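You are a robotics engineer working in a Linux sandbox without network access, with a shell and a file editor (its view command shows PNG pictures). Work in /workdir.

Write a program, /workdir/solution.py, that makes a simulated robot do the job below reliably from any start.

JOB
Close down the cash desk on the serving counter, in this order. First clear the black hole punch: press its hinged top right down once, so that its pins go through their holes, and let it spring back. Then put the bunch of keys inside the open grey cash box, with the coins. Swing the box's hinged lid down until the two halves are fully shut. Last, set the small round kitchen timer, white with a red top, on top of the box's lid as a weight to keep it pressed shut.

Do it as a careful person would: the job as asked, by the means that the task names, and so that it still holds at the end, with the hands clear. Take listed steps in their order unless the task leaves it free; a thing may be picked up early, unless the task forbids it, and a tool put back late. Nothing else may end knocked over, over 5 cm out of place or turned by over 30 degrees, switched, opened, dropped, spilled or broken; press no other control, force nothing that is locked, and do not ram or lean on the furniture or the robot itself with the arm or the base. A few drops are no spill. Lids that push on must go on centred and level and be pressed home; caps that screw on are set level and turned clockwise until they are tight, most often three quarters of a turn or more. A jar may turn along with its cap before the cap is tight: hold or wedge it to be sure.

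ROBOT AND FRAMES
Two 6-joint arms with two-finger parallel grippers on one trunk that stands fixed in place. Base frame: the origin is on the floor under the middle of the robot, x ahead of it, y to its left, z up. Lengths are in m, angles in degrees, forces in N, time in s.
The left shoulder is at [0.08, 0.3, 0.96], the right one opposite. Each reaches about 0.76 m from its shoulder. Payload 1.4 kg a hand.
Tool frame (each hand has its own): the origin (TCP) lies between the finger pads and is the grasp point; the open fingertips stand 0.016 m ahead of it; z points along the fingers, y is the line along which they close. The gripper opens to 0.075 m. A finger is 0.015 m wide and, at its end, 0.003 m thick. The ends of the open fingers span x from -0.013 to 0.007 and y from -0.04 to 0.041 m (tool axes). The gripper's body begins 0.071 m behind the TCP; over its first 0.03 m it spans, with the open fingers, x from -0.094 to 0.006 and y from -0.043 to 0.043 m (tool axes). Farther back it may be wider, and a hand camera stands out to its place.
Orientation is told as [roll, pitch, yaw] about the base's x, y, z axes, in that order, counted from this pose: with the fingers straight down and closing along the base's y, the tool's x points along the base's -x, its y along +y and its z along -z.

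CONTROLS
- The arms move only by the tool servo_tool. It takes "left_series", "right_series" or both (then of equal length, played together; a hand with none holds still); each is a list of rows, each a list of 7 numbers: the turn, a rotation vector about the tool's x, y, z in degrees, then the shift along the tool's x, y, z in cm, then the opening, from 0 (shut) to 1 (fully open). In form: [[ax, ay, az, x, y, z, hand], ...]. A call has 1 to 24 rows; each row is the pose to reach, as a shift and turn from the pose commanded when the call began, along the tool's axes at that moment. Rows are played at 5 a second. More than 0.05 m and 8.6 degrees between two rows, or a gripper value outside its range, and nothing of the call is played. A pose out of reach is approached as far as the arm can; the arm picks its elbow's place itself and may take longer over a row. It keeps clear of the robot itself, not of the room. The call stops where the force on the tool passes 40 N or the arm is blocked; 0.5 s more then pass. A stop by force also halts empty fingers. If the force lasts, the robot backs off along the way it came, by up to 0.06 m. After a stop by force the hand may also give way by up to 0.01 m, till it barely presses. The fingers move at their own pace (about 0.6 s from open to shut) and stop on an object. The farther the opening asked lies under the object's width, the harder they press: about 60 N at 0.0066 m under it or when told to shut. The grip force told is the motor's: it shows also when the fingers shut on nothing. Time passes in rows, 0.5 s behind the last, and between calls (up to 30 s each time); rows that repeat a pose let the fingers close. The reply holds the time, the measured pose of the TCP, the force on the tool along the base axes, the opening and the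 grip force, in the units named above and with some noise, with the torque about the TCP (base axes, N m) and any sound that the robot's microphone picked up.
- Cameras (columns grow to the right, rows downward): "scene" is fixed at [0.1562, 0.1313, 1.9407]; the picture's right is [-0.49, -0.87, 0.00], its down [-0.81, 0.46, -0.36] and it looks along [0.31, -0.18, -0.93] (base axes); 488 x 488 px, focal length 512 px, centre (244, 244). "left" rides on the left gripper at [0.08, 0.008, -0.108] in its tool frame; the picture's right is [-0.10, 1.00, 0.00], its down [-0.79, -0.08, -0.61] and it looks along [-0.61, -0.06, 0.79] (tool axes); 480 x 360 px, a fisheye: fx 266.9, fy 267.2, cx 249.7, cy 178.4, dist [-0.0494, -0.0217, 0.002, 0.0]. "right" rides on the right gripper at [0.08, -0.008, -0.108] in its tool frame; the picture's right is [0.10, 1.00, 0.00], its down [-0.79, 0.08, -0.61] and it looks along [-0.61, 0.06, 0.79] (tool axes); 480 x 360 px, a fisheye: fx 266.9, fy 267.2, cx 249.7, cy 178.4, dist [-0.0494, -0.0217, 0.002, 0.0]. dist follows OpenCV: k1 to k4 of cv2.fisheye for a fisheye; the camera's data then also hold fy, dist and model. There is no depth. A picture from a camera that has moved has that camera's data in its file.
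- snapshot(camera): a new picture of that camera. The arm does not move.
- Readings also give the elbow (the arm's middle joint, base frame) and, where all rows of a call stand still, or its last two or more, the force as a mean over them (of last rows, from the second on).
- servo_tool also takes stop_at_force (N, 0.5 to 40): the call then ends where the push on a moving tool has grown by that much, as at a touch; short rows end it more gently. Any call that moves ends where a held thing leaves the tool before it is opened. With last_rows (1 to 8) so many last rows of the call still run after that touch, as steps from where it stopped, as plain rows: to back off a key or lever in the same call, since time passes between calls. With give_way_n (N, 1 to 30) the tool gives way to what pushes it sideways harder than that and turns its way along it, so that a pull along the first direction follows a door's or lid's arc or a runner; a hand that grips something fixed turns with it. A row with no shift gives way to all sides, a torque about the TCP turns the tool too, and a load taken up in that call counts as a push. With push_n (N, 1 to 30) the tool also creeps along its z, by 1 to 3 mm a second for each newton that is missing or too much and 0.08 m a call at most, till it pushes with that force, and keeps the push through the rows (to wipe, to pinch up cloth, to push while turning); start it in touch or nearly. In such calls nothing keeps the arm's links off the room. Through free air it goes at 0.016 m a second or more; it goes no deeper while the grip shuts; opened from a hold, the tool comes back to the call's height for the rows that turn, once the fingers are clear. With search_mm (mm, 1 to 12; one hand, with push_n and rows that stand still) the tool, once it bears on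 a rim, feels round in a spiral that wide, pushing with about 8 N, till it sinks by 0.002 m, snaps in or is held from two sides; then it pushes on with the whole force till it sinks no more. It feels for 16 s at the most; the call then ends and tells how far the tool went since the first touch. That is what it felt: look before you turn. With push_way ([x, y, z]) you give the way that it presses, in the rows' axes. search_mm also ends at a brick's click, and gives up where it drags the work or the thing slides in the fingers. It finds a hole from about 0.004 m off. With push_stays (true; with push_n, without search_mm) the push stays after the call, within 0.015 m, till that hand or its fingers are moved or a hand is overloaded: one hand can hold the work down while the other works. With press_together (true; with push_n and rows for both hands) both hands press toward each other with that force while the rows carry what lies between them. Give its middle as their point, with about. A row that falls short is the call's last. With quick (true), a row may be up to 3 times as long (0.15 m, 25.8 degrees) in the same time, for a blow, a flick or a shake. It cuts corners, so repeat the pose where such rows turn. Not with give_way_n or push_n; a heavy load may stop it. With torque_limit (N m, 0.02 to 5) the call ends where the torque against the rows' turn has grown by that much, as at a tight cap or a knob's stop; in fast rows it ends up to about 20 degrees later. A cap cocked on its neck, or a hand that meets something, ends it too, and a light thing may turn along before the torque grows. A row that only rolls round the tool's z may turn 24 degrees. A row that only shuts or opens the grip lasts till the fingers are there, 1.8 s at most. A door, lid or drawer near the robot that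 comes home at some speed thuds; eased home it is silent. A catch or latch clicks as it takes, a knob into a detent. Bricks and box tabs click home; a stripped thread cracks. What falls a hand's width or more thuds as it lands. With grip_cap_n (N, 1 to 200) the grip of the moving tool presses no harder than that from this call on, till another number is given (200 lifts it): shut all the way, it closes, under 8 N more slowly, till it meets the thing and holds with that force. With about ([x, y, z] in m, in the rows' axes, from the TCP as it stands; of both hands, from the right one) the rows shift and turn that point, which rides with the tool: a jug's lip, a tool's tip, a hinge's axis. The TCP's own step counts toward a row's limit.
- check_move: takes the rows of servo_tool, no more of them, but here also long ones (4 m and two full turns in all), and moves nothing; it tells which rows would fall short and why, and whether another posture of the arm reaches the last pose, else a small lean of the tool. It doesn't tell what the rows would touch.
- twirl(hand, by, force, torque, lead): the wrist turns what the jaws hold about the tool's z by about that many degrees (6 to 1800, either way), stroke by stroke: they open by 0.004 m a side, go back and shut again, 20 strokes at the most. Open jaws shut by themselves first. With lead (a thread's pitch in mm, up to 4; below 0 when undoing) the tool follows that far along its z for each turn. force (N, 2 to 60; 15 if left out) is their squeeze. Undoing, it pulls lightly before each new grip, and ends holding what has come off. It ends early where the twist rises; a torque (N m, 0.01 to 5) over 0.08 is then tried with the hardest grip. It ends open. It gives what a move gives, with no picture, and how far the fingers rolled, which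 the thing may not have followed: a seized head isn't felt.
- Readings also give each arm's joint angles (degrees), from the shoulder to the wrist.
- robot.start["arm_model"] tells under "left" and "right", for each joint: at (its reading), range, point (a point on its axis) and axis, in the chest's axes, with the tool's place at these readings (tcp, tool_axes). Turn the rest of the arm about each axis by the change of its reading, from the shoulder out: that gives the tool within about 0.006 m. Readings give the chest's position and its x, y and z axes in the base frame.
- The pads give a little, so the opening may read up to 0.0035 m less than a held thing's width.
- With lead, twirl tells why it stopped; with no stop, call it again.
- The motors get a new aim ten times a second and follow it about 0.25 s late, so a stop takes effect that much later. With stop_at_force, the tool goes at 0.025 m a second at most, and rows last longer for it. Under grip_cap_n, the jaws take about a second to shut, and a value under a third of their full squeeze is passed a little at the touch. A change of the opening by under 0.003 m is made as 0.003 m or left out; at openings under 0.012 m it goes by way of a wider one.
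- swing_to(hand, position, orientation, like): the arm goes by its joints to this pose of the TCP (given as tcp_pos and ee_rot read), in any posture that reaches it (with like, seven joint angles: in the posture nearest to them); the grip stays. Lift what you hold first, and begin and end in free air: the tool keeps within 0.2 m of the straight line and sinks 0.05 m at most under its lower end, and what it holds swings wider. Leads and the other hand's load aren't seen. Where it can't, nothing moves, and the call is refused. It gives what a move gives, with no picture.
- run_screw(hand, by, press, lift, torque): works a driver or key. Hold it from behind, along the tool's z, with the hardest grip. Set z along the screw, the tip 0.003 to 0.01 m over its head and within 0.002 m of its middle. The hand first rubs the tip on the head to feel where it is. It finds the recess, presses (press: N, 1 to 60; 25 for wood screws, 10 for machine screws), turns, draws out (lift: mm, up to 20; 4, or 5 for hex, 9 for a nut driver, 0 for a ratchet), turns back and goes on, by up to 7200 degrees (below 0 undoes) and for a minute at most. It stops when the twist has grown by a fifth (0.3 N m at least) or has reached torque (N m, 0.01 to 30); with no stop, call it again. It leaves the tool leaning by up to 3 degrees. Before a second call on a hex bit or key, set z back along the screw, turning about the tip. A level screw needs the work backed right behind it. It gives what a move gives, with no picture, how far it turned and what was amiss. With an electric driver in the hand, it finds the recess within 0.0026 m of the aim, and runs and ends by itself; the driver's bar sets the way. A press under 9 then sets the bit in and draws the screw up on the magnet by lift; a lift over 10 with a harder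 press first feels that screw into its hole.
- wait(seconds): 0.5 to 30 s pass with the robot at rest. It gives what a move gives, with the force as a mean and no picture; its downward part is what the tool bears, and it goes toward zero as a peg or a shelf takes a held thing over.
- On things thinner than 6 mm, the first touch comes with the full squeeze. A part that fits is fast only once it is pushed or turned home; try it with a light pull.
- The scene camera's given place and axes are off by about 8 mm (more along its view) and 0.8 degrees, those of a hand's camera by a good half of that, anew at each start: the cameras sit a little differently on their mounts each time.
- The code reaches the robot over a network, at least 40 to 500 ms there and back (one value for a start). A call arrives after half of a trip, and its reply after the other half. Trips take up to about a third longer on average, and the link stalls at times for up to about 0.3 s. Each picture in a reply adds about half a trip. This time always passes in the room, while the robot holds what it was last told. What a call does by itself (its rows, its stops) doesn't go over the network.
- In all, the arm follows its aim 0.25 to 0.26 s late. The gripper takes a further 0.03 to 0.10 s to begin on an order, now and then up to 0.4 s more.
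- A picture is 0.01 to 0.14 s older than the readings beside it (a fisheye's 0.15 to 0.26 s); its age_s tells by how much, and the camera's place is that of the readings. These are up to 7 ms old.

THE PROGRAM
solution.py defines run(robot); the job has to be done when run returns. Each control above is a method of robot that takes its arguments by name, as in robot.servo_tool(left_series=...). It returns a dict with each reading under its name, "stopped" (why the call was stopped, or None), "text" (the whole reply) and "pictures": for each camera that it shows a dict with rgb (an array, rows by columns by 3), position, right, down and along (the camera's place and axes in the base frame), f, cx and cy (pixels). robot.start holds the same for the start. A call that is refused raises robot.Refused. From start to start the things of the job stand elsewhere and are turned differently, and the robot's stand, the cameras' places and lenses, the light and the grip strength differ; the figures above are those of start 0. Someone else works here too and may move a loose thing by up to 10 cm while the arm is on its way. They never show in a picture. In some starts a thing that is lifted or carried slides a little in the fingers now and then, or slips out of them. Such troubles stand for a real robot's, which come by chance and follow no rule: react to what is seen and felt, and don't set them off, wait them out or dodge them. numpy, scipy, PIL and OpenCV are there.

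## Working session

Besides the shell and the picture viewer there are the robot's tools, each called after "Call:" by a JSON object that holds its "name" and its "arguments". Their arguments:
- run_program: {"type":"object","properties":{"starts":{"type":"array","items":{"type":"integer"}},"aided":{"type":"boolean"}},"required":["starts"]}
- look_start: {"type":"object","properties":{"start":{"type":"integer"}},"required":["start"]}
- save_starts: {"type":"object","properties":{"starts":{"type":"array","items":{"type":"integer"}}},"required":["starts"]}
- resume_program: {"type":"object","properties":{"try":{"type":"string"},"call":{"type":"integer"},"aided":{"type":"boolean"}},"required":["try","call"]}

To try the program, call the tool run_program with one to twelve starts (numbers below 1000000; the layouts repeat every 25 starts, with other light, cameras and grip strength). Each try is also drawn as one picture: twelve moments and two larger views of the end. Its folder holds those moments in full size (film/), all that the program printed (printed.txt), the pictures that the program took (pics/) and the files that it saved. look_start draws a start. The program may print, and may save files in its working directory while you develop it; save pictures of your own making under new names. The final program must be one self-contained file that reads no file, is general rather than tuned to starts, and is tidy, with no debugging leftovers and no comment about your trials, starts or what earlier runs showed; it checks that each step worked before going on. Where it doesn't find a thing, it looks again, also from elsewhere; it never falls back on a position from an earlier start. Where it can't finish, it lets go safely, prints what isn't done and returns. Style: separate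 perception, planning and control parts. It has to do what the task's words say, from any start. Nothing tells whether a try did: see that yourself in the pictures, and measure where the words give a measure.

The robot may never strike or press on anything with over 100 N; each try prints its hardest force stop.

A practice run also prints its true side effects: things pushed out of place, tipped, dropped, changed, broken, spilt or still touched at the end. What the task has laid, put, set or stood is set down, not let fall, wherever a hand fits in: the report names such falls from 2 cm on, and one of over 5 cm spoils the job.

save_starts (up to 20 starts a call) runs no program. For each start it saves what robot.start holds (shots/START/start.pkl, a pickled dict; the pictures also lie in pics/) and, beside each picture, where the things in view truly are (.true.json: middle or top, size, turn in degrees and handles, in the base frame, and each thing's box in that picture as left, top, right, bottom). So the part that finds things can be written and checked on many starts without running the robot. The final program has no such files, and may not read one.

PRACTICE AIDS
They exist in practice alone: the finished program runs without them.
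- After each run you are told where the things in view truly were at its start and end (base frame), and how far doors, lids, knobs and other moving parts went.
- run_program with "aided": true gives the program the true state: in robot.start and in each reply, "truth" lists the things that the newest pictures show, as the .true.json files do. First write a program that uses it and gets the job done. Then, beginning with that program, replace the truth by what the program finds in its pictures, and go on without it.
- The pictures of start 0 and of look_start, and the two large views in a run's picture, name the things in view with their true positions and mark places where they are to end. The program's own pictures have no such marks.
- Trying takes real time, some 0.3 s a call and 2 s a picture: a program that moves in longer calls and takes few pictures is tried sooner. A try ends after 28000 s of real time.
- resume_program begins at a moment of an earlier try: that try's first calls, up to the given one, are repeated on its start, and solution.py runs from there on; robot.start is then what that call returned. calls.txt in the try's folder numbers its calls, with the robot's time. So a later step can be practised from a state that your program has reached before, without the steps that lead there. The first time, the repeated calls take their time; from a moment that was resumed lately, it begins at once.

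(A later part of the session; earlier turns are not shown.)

```bash
cd /workdir; cat src/a_geometry.py src/b_shapes.py src/c_vision.py
```

```text
"""Close down the cash desk: clear the punch, stow the keys, shut the box, weight its lid.

The file has five parts: geometry, the shapes of things, perception, planning and control.
All lengths are in metres and all poses in the robot's base frame.
"""
from dataclasses import dataclass, replace
from itertools import product

import cv2
import numpy as np
from scipy.optimize import least_squares
from scipy.spatial import ConvexHull
from scipy.spatial.transform import Rotation

# ======================================================================================
# Geometry
# ======================================================================================

UP = np.array([0.0, 0.0, 1.0])
FINGERS_DOWN = np.diag([-1.0, 1.0, -1.0])
RNG = np.random.default_rng(0)


def unit(v):
    return v / (np.linalg.norm(v, axis=-1, keepdims=True) + 1e-12)


def turn(axis, degrees):
    """Rotation matrices about the coordinate axis 0, 1 or 2."""
    angle = np.radians(np.asarray(degrees, float))
    i, j = (axis + 1) % 3, (axis + 2) % 3
    m = np.zeros(angle.shape + (3, 3))
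    m[..., axis, axis] = 1.0
    m[..., i, i] = m[..., j, j] = np.cos(angle)
    m[..., j, i] = np.sin(angle)
    m[..., i, j] = -np.sin(angle)
    return m


def from_rotvec(degrees):
    return Rotation.from_rotvec(degrees, degrees=True).as_matrix()


def to_rotvec(matrix):
    return Rotation.from_matrix(matrix).as_rotvec(degrees=True)


def pointing(azimuth, tilt, roll=0.0, lean=0.0):
    """Tool axes for fingers raised by `tilt` from straight down, toward `azimuth`."""
    return turn(2, azimuth) @ turn(0, lean) @ turn(1, -np.asarray(tilt)) @ turn(2, roll) @ FINGERS_DOWN


@dataclass
class Pose:
    """A place `p` and axes `R`; both may carry leading axes for a batch of poses."""
    p: np.ndarray
    R: np.ndarray

    def __getitem__(self, index):
        return Pose(self.p[index], self.R[index])

    def __matmul__(self, other):
        return Pose(self.at(other.p), self.R @ other.R)

    def at(self, point):
        """One local point, or one for each pose of the batch, in the outer frame."""
        return self.p + (self.R @ np.asarray(point, float)[..., None])[..., 0]

    def apply(self, points):
        """A list of local points in the outer frame, for each pose of the batch."""
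        return self.p[..., None, :] + points @ np.swapaxes(self.R, -1, -2)

    def inverse(self):
        back = np.swapaxes(self.R, -1, -2)
        return Pose(-(back @ self.p[..., None])[..., 0], back)

    def shifted(self, shift):
        return Pose(self.p + shift, self.R)

    def backed(self, distance):
        return self.shifted(-distance * self.R[..., 2])

    @property
    def yaw(self):
        return np.degrees(np.arctan2(self.R[..., 1, 0], self.R[..., 0, 0]))


def standing(x, y, z, yaw=0.0):
    return Pose(np.stack(np.broadcast_arrays(x, y, z), -1).astype(float), turn(2, yaw + 0.0 * np.asarray(x)))


def stack(poses, axis=0):
    return Pose(np.stack([q.p for q in poses], axis), np.stack([q.R for q in poses], axis))


def combinations(*choices):
    """Every combination of the choices, as one flat array for each of them."""
    return [part.ravel() for part in np.meshgrid(*choices, indexing="ij")]


def apart(a, b):
    """Distance and angle between two poses."""
    return np.linalg.norm(a.p - b.p), np.linalg.norm(to_rotvec(a.R.T @ b.R))


def upright(pose, level=None):
    return standing(*pose.p[:2], pose.p[2] if level is None else level, pose.yaw)


def between(a, b, step, turn_step):
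    """Poses on the straight way from a (left out) to b."""
    swing = to_rotvec(a.R.T @ b.R)
    count = int(np.ceil(max(np.linalg.norm(b.p - a.p) / step, np.linalg.norm(swing) / turn_step, 1.0)))
    return [Pose(a.p + t * (b.p - a.p), a.R @ from_rotvec(t * swing)) for t in np.arange(1, count + 1) / count]


def rounded_rectangle(half_x, half_y, radius, z, per_corner=4):
    """Corners of a level loop, counter-clockwise."""
    angle = np.radians(np.add.outer([0, 90, 180, 270], np.linspace(0, 90, per_corner))).ravel()
    sign = np.repeat([[1, 1], [-1, 1], [-1, -1], [1, -1]], per_corner, axis=0)
    xy = sign * [half_x - radius, half_y - radius] + radius * np.c_[np.cos(angle), np.sin(angle)]
    return np.c_[xy, np.full(len(xy), z)]


def circle(radius, z, count=32):
    angle = np.linspace(0, 2 * np.pi, count, endpoint=False)
    return np.c_[radius * np.cos(angle), radius * np.sin(angle), np.full(count, z)]


def cuboid(xs, ys, zs):
    return np.array([(x, y, z) for x in xs for y in ys for z in zs], float)


def sample_line(corners, spacing, closed=False):
    """Evenly spaced points along a polyline, and its direction at each of them."""
    corners = np.asarray(corners, float)
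    if closed:
        corners = np.vstack([corners, corners[:1]])
    legs = np.diff(corners, axis=0)
    run = np.r_[0.0, np.cumsum(np.linalg.norm(legs, axis=1))]
    count = max(1, round(run[-1] / spacing))
    marks = (np.arange(count) + 0.5) * run[-1] / count
    leg = np.searchsorted(run, marks) - 1
    return corners[leg] + unit(legs[leg]) * (marks - run[leg])[:, None], unit(legs[leg])


class Solid:
    """The convex hull of some points."""

    def __init__(self, *points):
        points = np.vstack(points)
        hull = ConvexHull(points)
        self.points = points[hull.vertices]
        self.planes = np.unique(hull.equations.round(6), axis=0)

    def moved(self, pose):
        return Solid(pose.apply(self.points))

    def outline(self, eye):
        """Corners of the silhouette as seen from `eye`, clockwise in a picture."""
        rays = self.points - eye
        ahead = unit(unit(rays).mean(0))
        right = unit(np.cross(ahead, np.eye(3)[np.argmin(np.abs(ahead))]))
        flat = np.c_[rays @ right, rays @ np.cross(ahead, right)] / np.maximum(rays @ ahead, 1e-4)[:, None]
        return self.points[ConvexHull(flat).vertices]

    def hides(self, points, eye, grow):
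        """Which points the solid, grown by `grow`, hides from `eye`."""
        at_point = points @ self.planes[:, :3].T + self.planes[:, 3] - grow
        at_eye = eye @ self.planes[:, :3].T + self.planes[:, 3] - grow
        crossing = at_point / np.where(np.abs(at_point - at_eye) < 1e-9, 1e-9, at_point - at_eye)
        enters = np.where(at_point > 0, crossing, 0.0).max(1)
        leaves = np.where(at_eye > 0, crossing, 1.0).min(1)
        return (enters < leaves) & ~((at_point > 0) & (at_eye > 0)).any(1)


# ======================================================================================
# Shapes of the hand and of the things
# ======================================================================================

COUNTER_Z = 0.88
FULL_OPENING = 0.075
TIP = np.array([0.0, 0.0, 0.0155])
CAMERA_IN_TOOL = np.array([0.08, 0.0, -0.108])

# Sections of a finger in the tool frame: z, far x, near x, thickness at the near and far edge.
FINGER_SECTIONS = ((0.015, -0.0055, 0.007, 0.0018, 0.0018), (-0.014, -0.027, 0.007, 0.007, 0.004),
                   (-0.046, -0.047, 0.007, 0.020, 0.016), (-0.066, -0.088, 0.007, 0.0235, 0.0235))
PALM = Solid(cuboid((-0.094, 0.006), (-0.044, 0.044), (-0.101, -0.071)))
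FINGER_RACK = Solid(cuboid((-0.02, 0.006), (-0.04, 0.04), (-0.071, -0.061)))


def finger_corners(side, width):
    """Corners of each section: far inner, near inner, near outer, far outer."""
    corners = [[(far, 0, z), (near, 0, z), (near, thick_near, z), (far, thick_far, z)]
               for z, far, near, thick_near, thick_far in FINGER_SECTIONS]
    return (np.array(corners) + [0, width / 2, 0]) * [1, side, 1]


def hand_solids(width):
    fingers = [finger_corners(side, width) for side in (1, -1)]
    return [Solid(a, b) for finger in fingers for a, b in zip(finger, finger[1:])] + [PALM, FINGER_RACK]


def finger_edges(width):
    """The fingers' silhouette as their own camera sees it."""
    lines = [sample_line(np.vstack([c[2::-1, 0], c[:3, 2]]), 0.002)
             for c in (finger_corners(side, width) for side in (1, -1))]
    return [np.vstack(part) for part in zip(*lines)]


# The box's frame: x along the hinge, y from the front to the hinge, origin under its middle.
BOX_HALF = np.array([0.125, 0.084])
BOX_RIM_Z = 0.053
BOX_FLOOR_Z = 0.004
COIN_TOP_Z = 0.006
HINGE = np.array([0.0, 0.086, 0.054])
LID_THICK = 0.0305
LID_TOP_Z = HINGE[2] + LID_THICK
LID_OPEN = 105.0
HANDLE_HALF = np.array([0.055, 0.005])
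BOX_RIM = rounded_rectangle(*BOX_HALF, 0.011, BOX_RIM_Z)
BOX_BASE = Solid(BOX_RIM, rounded_rectangle(0.119, 0.0765, 0.011, 0.001))
LID_RIM = rounded_rectangle(*BOX_HALF, 0.011, 0.0)
LID_SHOULDER = rounded_rectangle(0.1228, 0.0812, 0.011, 0.0237)
LID = Solid(LID_RIM, LID_SHOULDER, rounded_rectangle(0.111, 0.070, 0.011, LID_THICK))
HANDLE = Solid(cuboid((-0.045, 0.045), (-0.002, 0.002), (LID_THICK + 0.005, LID_THICK + 0.009)))


def lid_pose(angle):
    """The lid's frame in the box's frame; its origin is the middle of the lid's rim."""
    axes = turn(0, -np.asarray(angle, float))
    return Pose(HINGE - axes @ (HINGE * [1, 1, 0]), axes)


def box_parts(angle):
    """The solids of the box with its lid at this angle, and its sharp rims."""
    lid = lid_pose(angle)
    return [BOX_BASE, LID.moved(lid), HANDLE.moved(lid)], [BOX_RIM, lid.apply(LID_RIM), lid.apply(LID_SHOULDER)]


# The punch's frame: x from the lever's raised end to its hinge.
PUNCH_PIVOT = np.array([0.029, 0.0, 0.034])
PUNCH_BUTTON = np.array([-0.036, 0.0, 0.0722])
PUNCH_LIP = np.array([[-0.045, 0.045, 0.0613], [-0.045, -0.045, 0.0613]])
PUNCH_STROKE = 16.0
PUNCH_BASE = Solid(*(rounded_rectangle(0.0525, 0.0575, 0.011, z) for z in (0.0, 0.011)))
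PUNCH_FRAME = Solid(cuboid((0.0, 0.04), (-0.0486, 0.0486), (0.007, 0.04)))
PUNCH_LEVER = Solid([(x, side * y, z) for side in (1, -1) for x, y, z in (
    (-0.044, 0.051, 0.074), (-0.048, 0.049, 0.070), (-0.045, 0.053, 0.0613), (-0.025, 0.051, 0.0703),
    (0.0, 0.051, 0.0607), (0.02, 0.051, 0.049), (0.0377, 0.053, 0.035), (0.0377, 0.053, 0.03))])


def lever_pose(angle):
    axes = turn(1, -np.asarray(angle, float))
    return Pose(PUNCH_PIVOT - axes @ PUNCH_PIVOT, axes)


def punch_parts(angle=0.0):
    return [PUNCH_BASE, PUNCH_FRAME, PUNCH_LEVER.moved(lever_pose(angle))], []


TIMER_RADIUS = 0.031
TIMER_HEIGHT = 0.061
TIMER_CAP = Solid(circle(0.0304, 0.0485), circle(0.0279, 0.0564), circle(0.019, TIMER_HEIGHT))
TIMER = Solid(TIMER_CAP.points, circle(TIMER_RADIUS, 0.0))
TIMER_CAP_SIDE = circle(0.0295, 0.0522, 24)
TIMER_SEAMS = [circle(TIMER_RADIUS, 0.0321), circle(TIMER_RADIUS, 0.0339), circle(0.0304, 0.0487)]

# The keys' frame: x from the ring along the middle key; the uppermost key lies toward +y.
KEY_RING = np.array([-0.021, 0.0, 0.0])
KEY_THICK = 0.0066
KEY_BLADE = Pose(KEY_RING, turn(2, 32)) @ standing(0.041, 0, 0)
KEY_BLADE_WIDTH = 0.008
KEY_OUTLINE = np.vstack([circle(0.036, z, 12) for z in (0.0, KEY_THICK)])
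# Points on the blue head, which is the lowest or, with the bunch turned over, the uppermost.
KEY_BLUE = (np.array([[-0.006, -0.018, 0.002], [-0.0105, -0.015, 0.002], [-0.0015, -0.014, 0.002]]),
            np.array([[-0.005, 0.017, KEY_THICK], [0.001, 0.008, KEY_THICK], [-0.006, 0.002, KEY_THICK]]))


def key_edges():
    """Edges of the ring and the three keys as they show from above."""
    blade = [(0.029, 0.004), (0.053, 0.004), (0.057, 0.0), (0.053, -0.004), (0.029, -0.004)]
    half_head = np.array([(0.009, -0.0109), (0.026, -0.0109), (0.0282, -0.009), (0.0282, -0.002)])
    top_head = rounded_rectangle(0.0106, 0.0109, 0.003, 0.0)[list(range(16)) + [0], :2] + [0.0176, 0.0]
    lines = [sample_line(circle(0.0129, 0.0037)[8:26] + KEY_RING, 0.003)]
    for angle, z, head in ((32, KEY_THICK, top_head), (0, 0.0044, half_head - 0.0005), (-32, 0.0024, half_head)):
        for flat in (blade, head):
            lines.append(sample_line(Pose(KEY_RING, turn(2, angle)).apply(np.c_[flat, np.full(len(flat), z)]), 0.003))
    return [np.vstack(part) for part in zip(*lines)]


# ======================================================================================
# Perception
# ======================================================================================

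class View:
    """A picture with its camera."""

    def __init__(self, picture):
        self.rgb = picture["rgb"]
        u, _, v = np.linalg.svd(np.array([picture["right"], picture["down"], picture["along"]], float).T)
        self.pose = Pose(np.array(picture["position"], float), u @ v)
        self.focal = np.array([picture["f"], picture.get("fy", picture["f"])])
        self.centre = np.array([picture["cx"], picture["cy"]]) - 0.5
        self.lens = np.array(picture["dist"]) if picture.get("model") == "fisheye" else None
        rows, cols = np.indices(self.rgb.shape[:2])
        self.blind = (self.lens is not None) & (np.hypot(cols - self.centre[0], rows - self.centre[1]) > self.focal[0])

    def _stretch(self, angle):
        k, s = self.lens, angle * angle
        return 1 + s * (k[0] + s * (k[1] + s * (k[2] + s * k[3])))

    def project(self, points):
        v = (points - self.pose.p) @ self.pose.R
        if self.lens is None:
            return v[..., :2] / np.maximum(v[..., 2:], 1e-3) * self.focal + self.centre
        off = np.hypot(v[..., 0], v[..., 1]) + 1e-12
        angle = np.minimum(np.arctan2(off, v[..., 2]), 1.5)
        return v[..., :2] * (angle * self._stretch(angle) / off)[..., None] * self.focal + self.centre

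    def rays(self, pixels):
        flat = (np.asarray(pixels, float) - self.centre) / self.focal
        if self.lens is None:
            return unit(np.concatenate([flat, np.ones_like(flat[..., :1])], -1)) @ self.pose.R.T
        angle = radius = np.linalg.norm(flat, axis=-1, keepdims=True)
        for _ in range(10):
            angle = np.minimum(radius / self._stretch(angle), 1.5)
        return np.concatenate([unit(flat) * np.sin(angle), np.cos(angle)], -1) @ self.pose.R.T

    def on_level(self, pixels, z):
        rays = self.rays(pixels)
        return self.pose.p + rays * (z - self.pose.p[2]) / np.minimum(rays[..., 2:], -1e-3)

    def sample(self, image, points, outside=0):
        """The image's values at a two-dimensional array of points."""
        pixels = self.project(points).astype(np.float32)
        return cv2.remap(image, pixels, None, cv2.INTER_LINEAR, borderValue=outside)

    def sees(self, points):
        return self.sample(self.blind.astype(np.float32), points[None], 1)[0] < 0.01

    def cover(self, solids, pad):
        """Mark what lies behind these solids as not seen."""
        mask = np.zeros(self.blind.shape, np.uint8)
        for solid in solids:
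            border = self.project(sample_line(solid.outline(self.pose.p), 0.003, closed=True)[0])
            cv2.fillPoly(mask, [border.round().astype(np.int32)], 1)
        self.blind |= cv2.dilate(mask, cv2.getStructuringElement(cv2.MORPH_ELLIPSE, (2 * pad + 1,) * 2)) > 0

    def cover_balls(self, centres, radii):
        corners = unit(RNG.normal(size=(60, 3)))
        self.cover([Solid(centre + radius * corners) for centre, radius in zip(centres, radii)], 2)

    def log_colours(self):
        return np.log(cv2.GaussianBlur(self.rgb.astype(np.float32), (0, 0), 0.8) + 25.0)


class EdgeMap:
    """How well each pixel passes for an edge of each direction, at several blurs.

    With `signed`, only edges count where the image falls toward the outside of a shape.
    """
    BINS = 24
    BLURS = (8.0, 4.0, 2.0, 1.0)

    def __init__(self, view, image, typical, signed=False):
        self.view = view
        image = np.atleast_3d(image)
        gx, gy = (np.atleast_3d(cv2.Scharr(image, cv2.CV_32F, *d, scale=1 / 32)) for d in ((1, 0), (0, 1)))
        xx, xy, yy = (gx * gx).mean(2), (gx * gy).mean(2), (gy * gy).mean(2)
        size = np.sqrt(xx + yy)
        if signed:
            facing = np.arctan2(-gy.mean(2), -gx.mean(2))
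        else:
            facing = 0.5 * np.arctan2(2 * xy, xx - yy)
        rows, cols = np.indices(size.shape, dtype=np.float32)
        dx, dy = 1.5 * np.cos(facing), 1.5 * np.sin(facing)
        beside = np.maximum(*(cv2.remap(size, cols + s * dx, rows + s * dy, cv2.INTER_LINEAR) for s in (1, -1)))
        crest = np.clip((size - beside) / (0.15 * size + 1e-6) + 0.5, 0, 1)
        strength = crest * size ** 2 / (size ** 2 + typical ** 2) * ~view.blind
        layers = []
        for k in range(self.BINS if signed else self.BINS // 2):
            agree = np.cos(facing - np.float32(2 * np.pi * k / self.BINS))
            layers.append(strength * (np.maximum(agree, 0) if signed else agree) ** 16)
        self.height, self.count = size.shape[0], len(layers)
        self.maps = {blur: np.vstack([cv2.GaussianBlur(layer, (0, 0), blur) for layer in layers]) * (0.6 + blur)
                     for blur in self.BLURS}

    def response(self, poses, points, directions, blur=1.0):
        """The edge response at each model point, for each pose of a batch."""
        pixels = self.view.project(poses.apply(points))
        way = self.view.project(poses.apply(points + 0.001 * directions)) - pixels
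        layer = np.round(np.arctan2(-way[..., 0], way[..., 1]) * self.BINS / (2 * np.pi)) % self.count
        inside = (pixels[..., 1] > 0) & (pixels[..., 1] < self.height - 1)
        pixels[..., 1] += layer * self.height
        return inside * cv2.remap(self.maps[blur], pixels.astype(np.float32), None, cv2.INTER_LINEAR)


def search(score, spread, blurs=EdgeMap.BLURS, count=500, prior=0.003):
    """The small correction that maximises score(batch, blur), by the cross-entropy method."""
    spread = np.asarray(spread, float)
    mean, shape = np.zeros(len(spread)), np.eye(len(spread))
    best = mean
    for blur in np.repeat(blurs, 4):
        batch = np.vstack([best, RNG.multivariate_normal(mean, shape, count)])
        value = score(batch * spread, blur) - prior * (batch ** 2).sum(1)
        elite = batch[np.argsort(-value)[:count // 12]]
        best, mean = elite[0], elite.mean(0)
        shape = 1.6 * np.cov(elite.T) + 0.1 * shape
    return best * spread


def visible_edges(solids, creases, eye, spacing):
    """Points and directions along the outlines of the solids and along sharp creases."""
    loops = [solid.outline(eye) for solid in solids] + list(creases)
    points, directions = (np.vstack(part) for part in zip(*(sample_line(c, spacing, True) for c in loops)))
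    seen = ~np.any([solid.hides(points, eye, -0.0012) for solid in solids], axis=0)
    return points[seen], directions[seen]
```

```bash
cd /workdir; cat src/d_find.py src/e_planning.py src/e_z_calibrate.py
```

```text
@dataclass
class Sighting:
    """Where a thing was seen, how well its edges matched (0 to 1) and which share of them was in view."""
    pose: Pose
    match: float = 0.0
    share: float = 0.0

    @property
    def merit(self):
        return self.match * min(1.0, self.share / 0.6) ** 0.5


def fit(edges, model, guess, spread, pivot=None, blurs=EdgeMap.BLURS, count=500, bonus=None):
    """Move the model (points, directions) from `guess` onto the picture's edges.

    `spread` tells how far: turns about `pivot` (degrees), shifts along x and y, and along the line of sight.
    """
    pivot = guess.p if pivot is None else pivot
    ways = np.array([[1, 0, 0], [0, 1, 0], unit(edges.view.pose.p - guess.p)])

    def nudged(change):
        axes = from_rotvec(change[..., :3])
        return Pose(pivot + change[..., 3:] @ ways + axes @ (guess.p - pivot), axes @ guess.R)

    def score(change, blur):
        poses = nudged(change)
        return edges.response(poses, *model, blur).mean(1) + (bonus(poses) if bonus else 0.0)

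    return judge(edges, model, nudged(search(score, spread, blurs, count)))


def judge(edges, model, pose):
    seen = edges.view.sees(pose.apply(model[0]))
    response = edges.response(pose[None], *model)[0]
    return Sighting(pose, response[seen].sum() / max(seen.sum(), 1), seen.mean())


def seen_from(view, parts, pose, spacing):
    return visible_edges(*parts, pose.inverse().at(view.pose.p), spacing)


def colour_edges(view):
    return EdgeMap(view, view.log_colours(), 0.03)


def work_area(step):
    """A grid over the part of the counter that the arms can reach."""
    x, y = np.meshgrid(np.arange(0.34, 0.78, step), np.arange(-0.7, 0.6, step), indexing="ij")
    return np.stack([x, y, np.full(x.shape, COUNTER_Z)], -1)


def peaks(points, values, spacing, count):
    """Indices of the highest values whose points lie at least `spacing` from each other."""
    chosen, values = [], np.array(values, float)
    while len(chosen) < count and np.isfinite(values.max()):
        chosen.append(values.argmax())
        values[np.linalg.norm(points - points[chosen[-1]], axis=-1) < spacing] = -np.inf
    return chosen


def sweep(edges, model, places, yaws, blur, count, spacing):
    """The best few upright poses of a model among all these places and turns."""
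    scores = np.array([edges.response(standing(*places.T, yaw), *model, blur).mean(1) for yaw in yaws])
    return [standing(*places[i], yaws[scores[:, i].argmax()]) for i in peaks(places, scores.max(0), spacing, count)]


def flat_spread(shift, yaw):
    return [0.01, 0.01, yaw, shift, shift, 1e-5]


def find_box(view, edges, before=None):
    """Search a view from above for the box; gives its sighting and the lid's angle.

    A box that has been seen `before` may have had its lid moved since. What stands higher than
    the shut lid, a raised lid or else the handle, tells the lid's angle.
    """
    places = work_area(0.008).reshape(-1, 3)
    places = places[view.sees(places)]
    kinds = [(BOX_RIM, (LID_OPEN,))]
    if before is not None:
        kinds = [(BOX_RIM, (LID_OPEN, 95.0, 85.0, 75.0)), (lid_pose(0.0).apply(LID_SHOULDER), (0.0,))]
    found = []
    for top, angles in kinds:
        guesses = sweep(edges, sample_line(top, 0.025, True), places, np.arange(0, 180, 4.0), 2.0, 10, 0.025)
        guesses += [guess @ standing(0, 0, 0, 180) for guess in guesses]
        if before is not None:
            guesses = [guess for guess in guesses if apart(guess, before)[1] < 45][:4] + [upright(before, COUNTER_Z)]
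        for guess, angle in product(guesses, angles):
            model = seen_from(view, box_parts(angle), guess, 0.012)
            sighting = fit(edges, model, guess, flat_spread(0.005, 2.0), blurs=(2.0, 1.0), count=150)
            high = model[0][:, 2] > LID_TOP_Z + 0.003
            found.append((sighting.merit + 0.5 * judge(edges, [part[high] for part in model], sighting.pose).merit, sighting, angle))
    _, best, angle = max(found, key=lambda f: f[0])
    model = seen_from(view, box_parts(angle), best.pose, 0.006)
    return fit(edges, model, best.pose, [0.3, 0.3, 1.0, 0.005, 0.005, 0.01], blurs=(2.0, 1.0)), angle


def track_box(view, edges, guess, angle, spread, pivot=None, starts=1):
    """Fit the box near where it is believed to be."""
    rough = max((fit(edges, seen_from(view, box_parts(angle), guess, 0.008), guess, spread, pivot) for _ in range(starts)),
                key=lambda s: s.match * s.share)
    model = seen_from(view, box_parts(angle), rough.pose, 0.006)
    return fit(edges, model, rough.pose, np.minimum(spread, [1, 1, 1, 0.003, 0.003, 0.003]), pivot, (2.0, 1.0, 1.0))


def dark_edges(view):
    return EdgeMap(view, -view.log_colours().mean(2), 0.06, signed=True)


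def track_punch(view, guess):
    """Fit the punch near where it is believed to be, by its dark base and the dark gap under its raised lever."""
    edges = dark_edges(view)
    sighting = Sighting(guess)
    for spread, blurs in (([0.3, 0.3, 4.0, 0.008, 0.008, 0.002], EdgeMap.BLURS), ([0.5, 0.5, 2.0, 0.003, 0.003, 0.003], (2.0, 1.0))):
        outline = seen_from(view, punch_parts(), sighting.pose, 0.003)
        low = outline[0][:, 2] < 0.012
        model = [np.vstack([part[low], lip]) for part, lip in zip(outline, sample_line(PUNCH_LIP, 0.003))]
        sighting = fit(edges, model, sighting.pose, spread, blurs=blurs)
    return sighting


def find_punch(view):
    """Search a view from above for the punch: dark all round its outline, and plain on top."""
    colours = view.log_colours()
    dark = dark_edges(view)
    places = work_area(0.008).reshape(-1, 3)
    places = places[view.sees(places)]
    foot = sample_line(rounded_rectangle(0.0525, 0.0575, 0.011, 0.02)[::-1], 0.015, True)
    top = PUNCH_PIVOT + np.array([(x, y, 0.008 - 0.45 * x) for x in np.linspace(-0.06, -0.01, 9)
                                  for y in np.linspace(-0.04, 0.04, 11)])
    found = []
    for pose in sweep(dark, foot, places, np.arange(-45, 45, 9.0), 4.0, 8, 0.06):
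        model = seen_from(view, punch_parts(), pose, 0.005)
        sighting = fit(dark, model, pose, flat_spread(0.008, 6.0), blurs=(4.0, 2.0, 1.0), count=200)
        surface = view.sample(colours, sighting.pose.apply(top)[None])[0]
        mottled = np.diff(np.percentile(surface.mean(1), [10, 90]))[0]
        tinted = np.median(surface[:, 0] - 2 * surface[:, 1] + surface[:, 2])
        found.append(replace(sighting, match=sighting.match - 0.5 * max(mottled - 0.3, 0) - 2 * max(tinted - 0.06, 0)))
    return max(found, key=lambda s: s.merit)


def redness(view):
    colours = view.log_colours()
    return colours[..., 0] - np.maximum(colours[..., 1], colours[..., 2]) - np.abs(colours[..., 1] - colours[..., 2])


def find_timer(view, level, depth_spread=1e-5):
    """Search for the timer's red cap, the timer standing at height `level`."""
    red = redness(view)
    edges = EdgeMap(view, red, 0.05, signed=True)
    mask = (red > 0.42) & (view.rgb[..., 0] > 60) & ~view.blind
    _, _, stats, centres = cv2.connectedComponentsWithStats(mask.astype(np.uint8))
    disc = np.vstack([circle(r, 0.057, 12) for r in (0.008, 0.016, 0.024)])
    found = [Sighting(standing(0, 0, level))]
    for index in 1 + np.argsort(-stats[1:, cv2.CC_STAT_AREA])[:8]:
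        guess = standing(*view.on_level(centres[index], level + 0.055)[:2], level)
        if stats[index, cv2.CC_STAT_AREA] < 40 or not (0.3 < guess.p[0] < 0.85 and abs(guess.p[1]) < 0.75):
            continue
        model = seen_from(view, ([TIMER_CAP], []), guess, 0.003)
        sighting = fit(edges, model, guess, [0.01, 0.01, 0.01, 0.012, 0.012, depth_spread], count=300)
        inside = sighting.pose.apply(disc)
        inside = inside[view.sees(inside)]
        filled = np.mean(view.sample(red, inside[None]) > 0.15) if len(inside) else 0.0
        found.append(replace(sighting, match=sighting.match * filled))
    return max(found, key=lambda s: s.merit)


def track_timer(view, guess, shift, tilt):
    """Fit the whole timer near where it is believed to be."""
    edges, sighting = colour_edges(view), Sighting(guess)
    for share, blurs in ((1.0, EdgeMap.BLURS), (0.4, (2.0, 1.0))):
        model = seen_from(view, ([TIMER], TIMER_SEAMS), sighting.pose, 0.003)
        spread = share * np.array([tilt, tilt, 0.01, shift, shift, shift])
        sighting = fit(edges, model, sighting.pose, spread, sighting.pose.at(0.03 * UP), blurs)
    cap = sighting.pose.apply(TIMER_CAP_SIDE)
    near_side = cap[np.argsort(np.linalg.norm(cap - view.pose.p, axis=1))[:5]]
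    return sighting if np.median(view.sample(redness(view), near_side[None])) > 0.15 else Sighting(guess)


def find_keys(view, edges, level, depth_spread=1e-5):
    """Search for the keys at height `level`: a small blue patch with three blades beside it."""
    colours = view.log_colours()
    blue = colours[..., 2] - 0.5 * (colours[..., 0] + colours[..., 1])
    grid = work_area(0.002) * [1, 1, 0] + level * UP
    plan = view.sample(blue, grid)
    plan = cv2.GaussianBlur(plan, (0, 0), 1.5) - cv2.medianBlur(np.uint8(np.clip(plan * 200 + 128, 0, 255)), 21) / 200 + 0.64
    plan[view.sample(view.blind.astype(np.float32), grid, 1) > 0] = -np.inf
    model = key_edges()
    beside = sample_line(circle(0.052, 0.0), 0.008, True)[0]
    found = [Sighting(standing(0, 0, level))]
    yaws = turn(2, np.arange(0, 360, 6.0))
    for spot, head in product(grid.reshape(-1, 3)[peaks(grid.reshape(-1, 3), plan.ravel(), 0.03, 6)], KEY_BLUE):
        around = np.median(view.sample(blue, spot + beside[None]))

        def blueness(poses):
            return np.clip(view.sample(blue, poses.apply(head)).mean(1) - around, 0, 0.3)

        middle = view.on_level(view.project(spot), level + head[0, 2])
        poses = Pose(middle - yaws @ head.mean(0), yaws)
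        blurs = (4.0, 2.0, 1.0) if np.linalg.norm(spot - view.pose.p) < 0.001 * view.focal[0] else (2.0, 1.0, 1.0)
        rough = edges.response(poses, *model, blurs[0]).mean(1)
        for i in peaks(poses.R[:, 0], rough, 0.3, 3):
            sighting = fit(edges, model, poses[i], [0.01, 0.01, 6.0, 0.003, 0.003, depth_spread],
                           blurs=blurs, count=250, bonus=blueness)
            crossed = judge(edges, (model[0], np.cross(model[1], UP)), sighting.pose).match
            found.append(replace(sighting, match=sighting.match - crossed + 0.5 * blueness(sighting.pose[None])[0]))
    return max(found, key=lambda s: s.merit)


def find_mount(view, tool, width):
    """Where the hand's camera truly sits in the tool frame, from how it sees its fingers."""
    spread = [0.2, 0.2, 0.2, 0.004, 0.004, 0.004]
    sighting = fit(colour_edges(view), finger_edges(width), tool, spread, count=800)
    return (sighting.pose if sighting.match > 0.25 else tool).inverse() @ view.pose


# ======================================================================================
# Planning
# ======================================================================================

SIDES = {"left": 1.0, "right": -1.0}
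SHOULDER_OUT, UPPER_ARM, FOREARM, WRIST_LINK = 0.02, 0.26395, 0.25224, 0.074
ELBOW_OFFSET = 13.76
WRIST_IN_TOOL = np.array([-0.0425, 0.0, -0.1667])
JOINT_RANGE = np.array([[-100, 100], [-60, 118], [ELBOW_OFFSET + 12, 172], [-88, 88], [-88, 88], [-118, 118]])
JOINT_LEVERS = np.array([0.45, 0.4, 0.35, 0.25, 0.18, 0.1]) * np.pi / 180

# Balls that cover the hand behind its fingers: x, y, z in the tool frame and radius.
HAND_BALLS = np.array([(x, y, -0.085, 0.021) for x in (-0.08, -0.056, -0.032, -0.008) for y in (-0.03, 0.0, 0.03)]
                      + [(-0.0425, 0.0, z, 0.036) for z in (-0.115, -0.145)]
                      + [(x, 0.0, -0.125, 0.015) for x in (0.0, 0.02, 0.04, 0.06)]
                      + [(0.09, y, -0.114, 0.022) for y in (-0.008, 0.008)])
ARM_RADII = np.array([0.04] * 7 + [0.037] * 2 + [0.035] * 2)


def finger_points(width):
    """Points along the fingers' edges, by finger (+y first), from the tips on."""
    corners = np.array([finger_corners(side, width) for side in (1, -1)])
    levels = [a + t * (b - a) for a, b in zip(corners.swapaxes(0, 1), corners.swapaxes(0, 1)[1:]) for t in (0, 1 / 3, 2 / 3)]
    return np.concatenate(levels + [corners[:, -1]], axis=1)


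@dataclass
class Block:
    """An obstacle: a box with rounded upright edges, or only the wall round it."""
    pose: Pose
    half: tuple
    radius: float = 0.0
    hollow: bool = False
    doubt: float = 0.0

    def distance(self, points):
        x, y, z = np.moveaxis(np.abs((points - self.pose.p) @ self.pose.R) - self.half, -1, 0)
        across = corner_distance(x + self.radius, y + self.radius) - self.radius
        return corner_distance(np.abs(across + 0.003) - 0.003 if self.hollow else across, z) - self.doubt


def corner_distance(a, b):
    return np.hypot(np.maximum(a, 0), np.maximum(b, 0)) + np.minimum(np.maximum(a, b), 0)


def slab(xs, ys, zs):
    bounds = np.array([xs, ys, zs], float)
    return Block(Pose(bounds.mean(1), np.eye(3)), np.diff(bounds)[:, 0] / 2)


def upright_block(pose, half, height, radius=0.011, hollow=False):
    return Block(pose @ standing(0, 0, height / 2), (*half, height / 2), radius, hollow)


class ArmModel:
    """An arm's kinematics and body, with what is known of the error of its readings."""

    def __init__(self, hand, joint_error=np.zeros(6), shift=np.zeros(3)):
        self.hand = hand
        self.joint_error = joint_error
        self.base = np.array([0.06, 0.3 * SIDES[hand], 0.96]) + shift

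    def true(self, read):
        return self.pose(ArmModel(self.hand).joints(read))

    def read(self, true):
        return ArmModel(self.hand).pose(self.joints(true))

    def bearing(self, point):
        return np.degrees(np.arctan2(point[..., 1] - self.base[1], point[..., 0] - self.base[0]))

    def joints(self, pose):
        wrist = pose.at(WRIST_IN_TOOL)
        pan = self.bearing(wrist)
        m = turn(2, -pan) @ pose.R @ FINGERS_DOWN
        pitch = np.arctan2(m[..., 0, 2], m[..., 2, 2]) + np.pi
        out = np.linalg.norm((wrist - self.base)[..., :2], axis=-1) - SHOULDER_OUT - WRIST_LINK * np.sin(pitch)
        up = wrist[..., 2] - self.base[2] - WRIST_LINK * np.cos(pitch)
        bend = np.arccos(np.clip((out ** 2 + up ** 2 - UPPER_ARM ** 2 - FOREARM ** 2) / (2 * UPPER_ARM * FOREARM), -1, 1))
        lift = np.arctan2(out, up) - np.arctan2(FOREARM * np.sin(bend), UPPER_ARM + FOREARM * np.cos(bend))
        elbow = bend + np.radians(ELBOW_OFFSET)
        return np.degrees(np.stack([np.radians(pan), lift, elbow, pitch - lift - elbow, np.arcsin(np.clip(-m[..., 1, 2], -1, 1)),
                                    np.arctan2(m[..., 1, 0], m[..., 1, 1])], -1)) - self.joint_error

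    def slack(self, pose):
        """By how many degrees the joints stay inside their ranges; below zero out of reach."""
        joints = self.joints(pose)
        return np.minimum(joints - JOINT_RANGE[:, 0], JOINT_RANGE[:, 1] - joints).min(-1)

    def _links(self, joints):
        pan, lift, elbow, pitch, yaw, roll = np.moveaxis(joints + self.joint_error, -1, 0)
        upper, fore, last = (turn(2, pan) @ turn(1, a) for a in (lift, lift + elbow - ELBOW_OFFSET, lift + elbow + pitch))
        middle = self.base + SHOULDER_OUT * turn(2, pan)[..., 0] + UPPER_ARM * upper[..., 2]
        wrist = middle + FOREARM * fore[..., 2] + WRIST_LINK * last[..., 2]
        axes = last @ FINGERS_DOWN @ turn(0, yaw) @ turn(2, roll) @ FINGERS_DOWN
        balls = [middle + t * FOREARM * fore[..., 2] for t in np.linspace(0, 1, 7)]
        balls += [wrist - t * last[..., 2] for t in (0.037, 0.0)] + [wrist - t * last[..., 0] for t in (0.03, 0.06)]
        return Pose(wrist - axes @ WRIST_IN_TOOL, axes), np.stack(balls, -2)

    def pose(self, joints):
        return self._links(joints)[0]

    def balls(self, pose):
        """Centres and radii of balls that cover forearm and hand, less the fingers."""
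        centres = np.concatenate([pose.apply(HAND_BALLS[:, :3]), self._links(self.joints(pose))[1]], -2)
        return centres, np.r_[HAND_BALLS[:, 3], ARM_RADII]

    def clearance(self, pose, width, blocks, touchable=(), load=None):
        """The least gap between arm and obstacles. The fingers and their load may meet what is `touchable`."""
        body, radii = self.balls(pose)
        ends = finger_points(width).reshape(-1, 3)
        ends = pose.apply(ends if load is None else np.vstack([ends, load]))
        gaps = [(block.distance(body) - radii).min(-1) for block in (*blocks, *touchable)]
        return np.min(gaps + [block.distance(ends).min(-1) for block in blocks], axis=0)


@dataclass
class Desk:
    """Where the things of the job are believed to be. All that lies behind them counts as taken."""
    box: Pose = None
    lid: float = LID_OPEN
    punch: Pose = None
    timer: Pose = None
    keys: Pose = None
    back: float = 0.5
    doubt: float = 0.0

    def extend(self):
        """Move the back of the free room behind every thing that has been seen."""
        shapes = ((self.box, np.vstack([part.points for part in box_parts(self.lid)[0]])), (self.punch, PUNCH_BASE.points),
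                  (self.timer, TIMER.points), (self.keys, circle(0.04, 0.0)))
        self.back = max([self.back] + [pose.apply(points)[:, 0].max() + 0.03 for pose, points in shapes if pose is not None])

    def over_box(self, pose, inset):
        """Whether a thing's middle is at least `inset` inside the box's outline."""
        return pose is not None and bool(np.all(np.abs(self.box.inverse().at(pose.p)[:2]) < BOX_HALF - inset))

    def lid_block(self, angle):
        return upright_block(self.box @ lid_pose(angle), BOX_HALF, LID_THICK)

    def _named(self):
        blocks = {"counter": slab((0.0, 2), (-2, 2), (0, COUNTER_Z)),
                  "back": slab((self.back, 2), (-2, 2), (0, 2)),
                  "robot": slab((-1, 0.14), (-0.1, 0.1), (0, 2))}
        if self.box is None:
            blocks["unknown"] = slab((0.34, 2), (-2, 2), (0, COUNTER_Z + 0.24))
        else:
            blocks["walls"] = upright_block(self.box, BOX_HALF, BOX_RIM_Z, hollow=True)
            blocks["lid"] = self.lid_block(self.lid)
            blocks["handle"] = upright_block(self.box @ lid_pose(self.lid), HANDLE_HALF, LID_THICK + 0.011, 0.004)
        if self.punch is not None:
            blocks["punch"] = upright_block(self.punch, (0.051, 0.0545), 0.074)
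        if self.timer is not None:
            blocks["timer"] = upright_block(self.timer, (TIMER_RADIUS,) * 2, TIMER_HEIGHT, TIMER_RADIUS)
        return blocks

    def blocks(self, *without):
        return [block for name, block in self._named().items() if name not in without]

    def in_transit(self):
        """Obstacles on a long way: there the hand also keeps above small things, wherever they are."""
        return [replace(block, doubt=self.doubt) for block in self.blocks()] + [slab((0.0, 2), (-2, 2), (0, COUNTER_Z + 0.055))]

    def only(self, *names):
        return [block for name, block in self._named().items() if name in names]


def joint_path(corners, count):
    """`count` joint vectors along each leg between the corners (batch, corner, joint)."""
    t = np.linspace(0, 1, count + 1)[1:, None]
    legs = corners[..., :-1, None, :] + t * np.diff(corners, axis=-2)[..., None, :]
    return legs.reshape(*corners.shape[:-2], -1, 6)


def plan_route(arm, start, goal, width, blocks, load=None):
    """Joint corners of a way through free air, or None. Near its ends it may be as tight as they are.

    A load is carried lower, and not out over the counter's front edge.
    """
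    wanted, front = (0.03, -1.0) if load is None else (0.025, min(start.p[0], goal.p[0]) - 0.015)
    ends = stack([start, goal])
    first, last = arm.joints(ends)
    gap_first, gap_last = arm.clearance(ends, width, blocks, load=load)

    def shortfall(corners):
        poses = arm.pose(joint_path(corners, 20))
        allowed = np.minimum(gap_first + 0.25 * np.linalg.norm(poses.p - start.p, axis=-1),
                             gap_last + 0.25 * np.linalg.norm(poses.p - goal.p, axis=-1))
        lacking = np.minimum(allowed - 0.003, wanted) - arm.clearance(poses, width, blocks, load=load)
        return np.maximum(lacking, front - poses.p[..., 0]).max(-1)

    direct = np.array([first, last])
    if shortfall(direct) <= 0:
        return direct
    for vias in (1, 2, 2, 3, 3):
        count = 1500
        share = np.sort(RNG.uniform(-0.1, 1.1, (count, vias, 1)), axis=1).clip(0, 1)
        middle = first + share * (last - first) + RNG.normal(size=(count, vias, 6)) * [12, 14, 14, 20, 15, 20] * RNG.uniform(0.3, 1.5, (count, 1, 1))
        middle = (middle + [0, -8, -4, 0, 0, 0]).clip(JOINT_RANGE[:, 0] + 3, JOINT_RANGE[:, 1] - 3)
        corners = np.concatenate([np.tile(first, (count, 1, 1)), middle, np.tile(last, (count, 1, 1))], axis=1)
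        corners = corners[arm.clearance(arm.pose(middle), width, blocks, load=load).min(1) > wanted]
        corners = corners[np.argsort(np.linalg.norm(np.diff(corners, axis=1) * JOINT_LEVERS, axis=-1).sum(1))]
        for batch in np.array_split(corners, 1 + len(corners) // 40):
            free = np.flatnonzero(shortfall(batch) <= 0) if len(batch) else []
            if len(free):
                return batch[free[0]]
    return None


def calibrate(looks, box):
    """Each arm's errors and the box's true place, from looks (hand, joint readings, tool pose in the box's frame)."""
    usual = np.array([1.0, 2.0, 2.0, 3.5, 2.0, 2.5, 0.008, 0.008, 0.006])

    def unpack(x):
        errors = x[3:].reshape(2, 9) * usual
        models = {hand: ArmModel(hand, e[:6], e[6:]) for hand, e in zip(SIDES, errors)}
        return models, standing(*(box.p[:2] + 0.015 * x[:2]), COUNTER_Z, box.yaw + x[2])

    def misfit(x):
        models, place = unpack(x)
        pairs = [(models[hand].pose(joints), place @ tool) for hand, joints, tool in looks]
        return np.concatenate([x] + [np.r_[(a.p - b.p) / 0.003, to_rotvec(a.R @ b.R.T) / 0.6] for a, b in pairs])

    solution = least_squares(misfit, np.zeros(21), loss="soft_l1", f_scale=2.0)
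    return *unpack(solution.x), np.abs(solution.fun[21:]).max()
```

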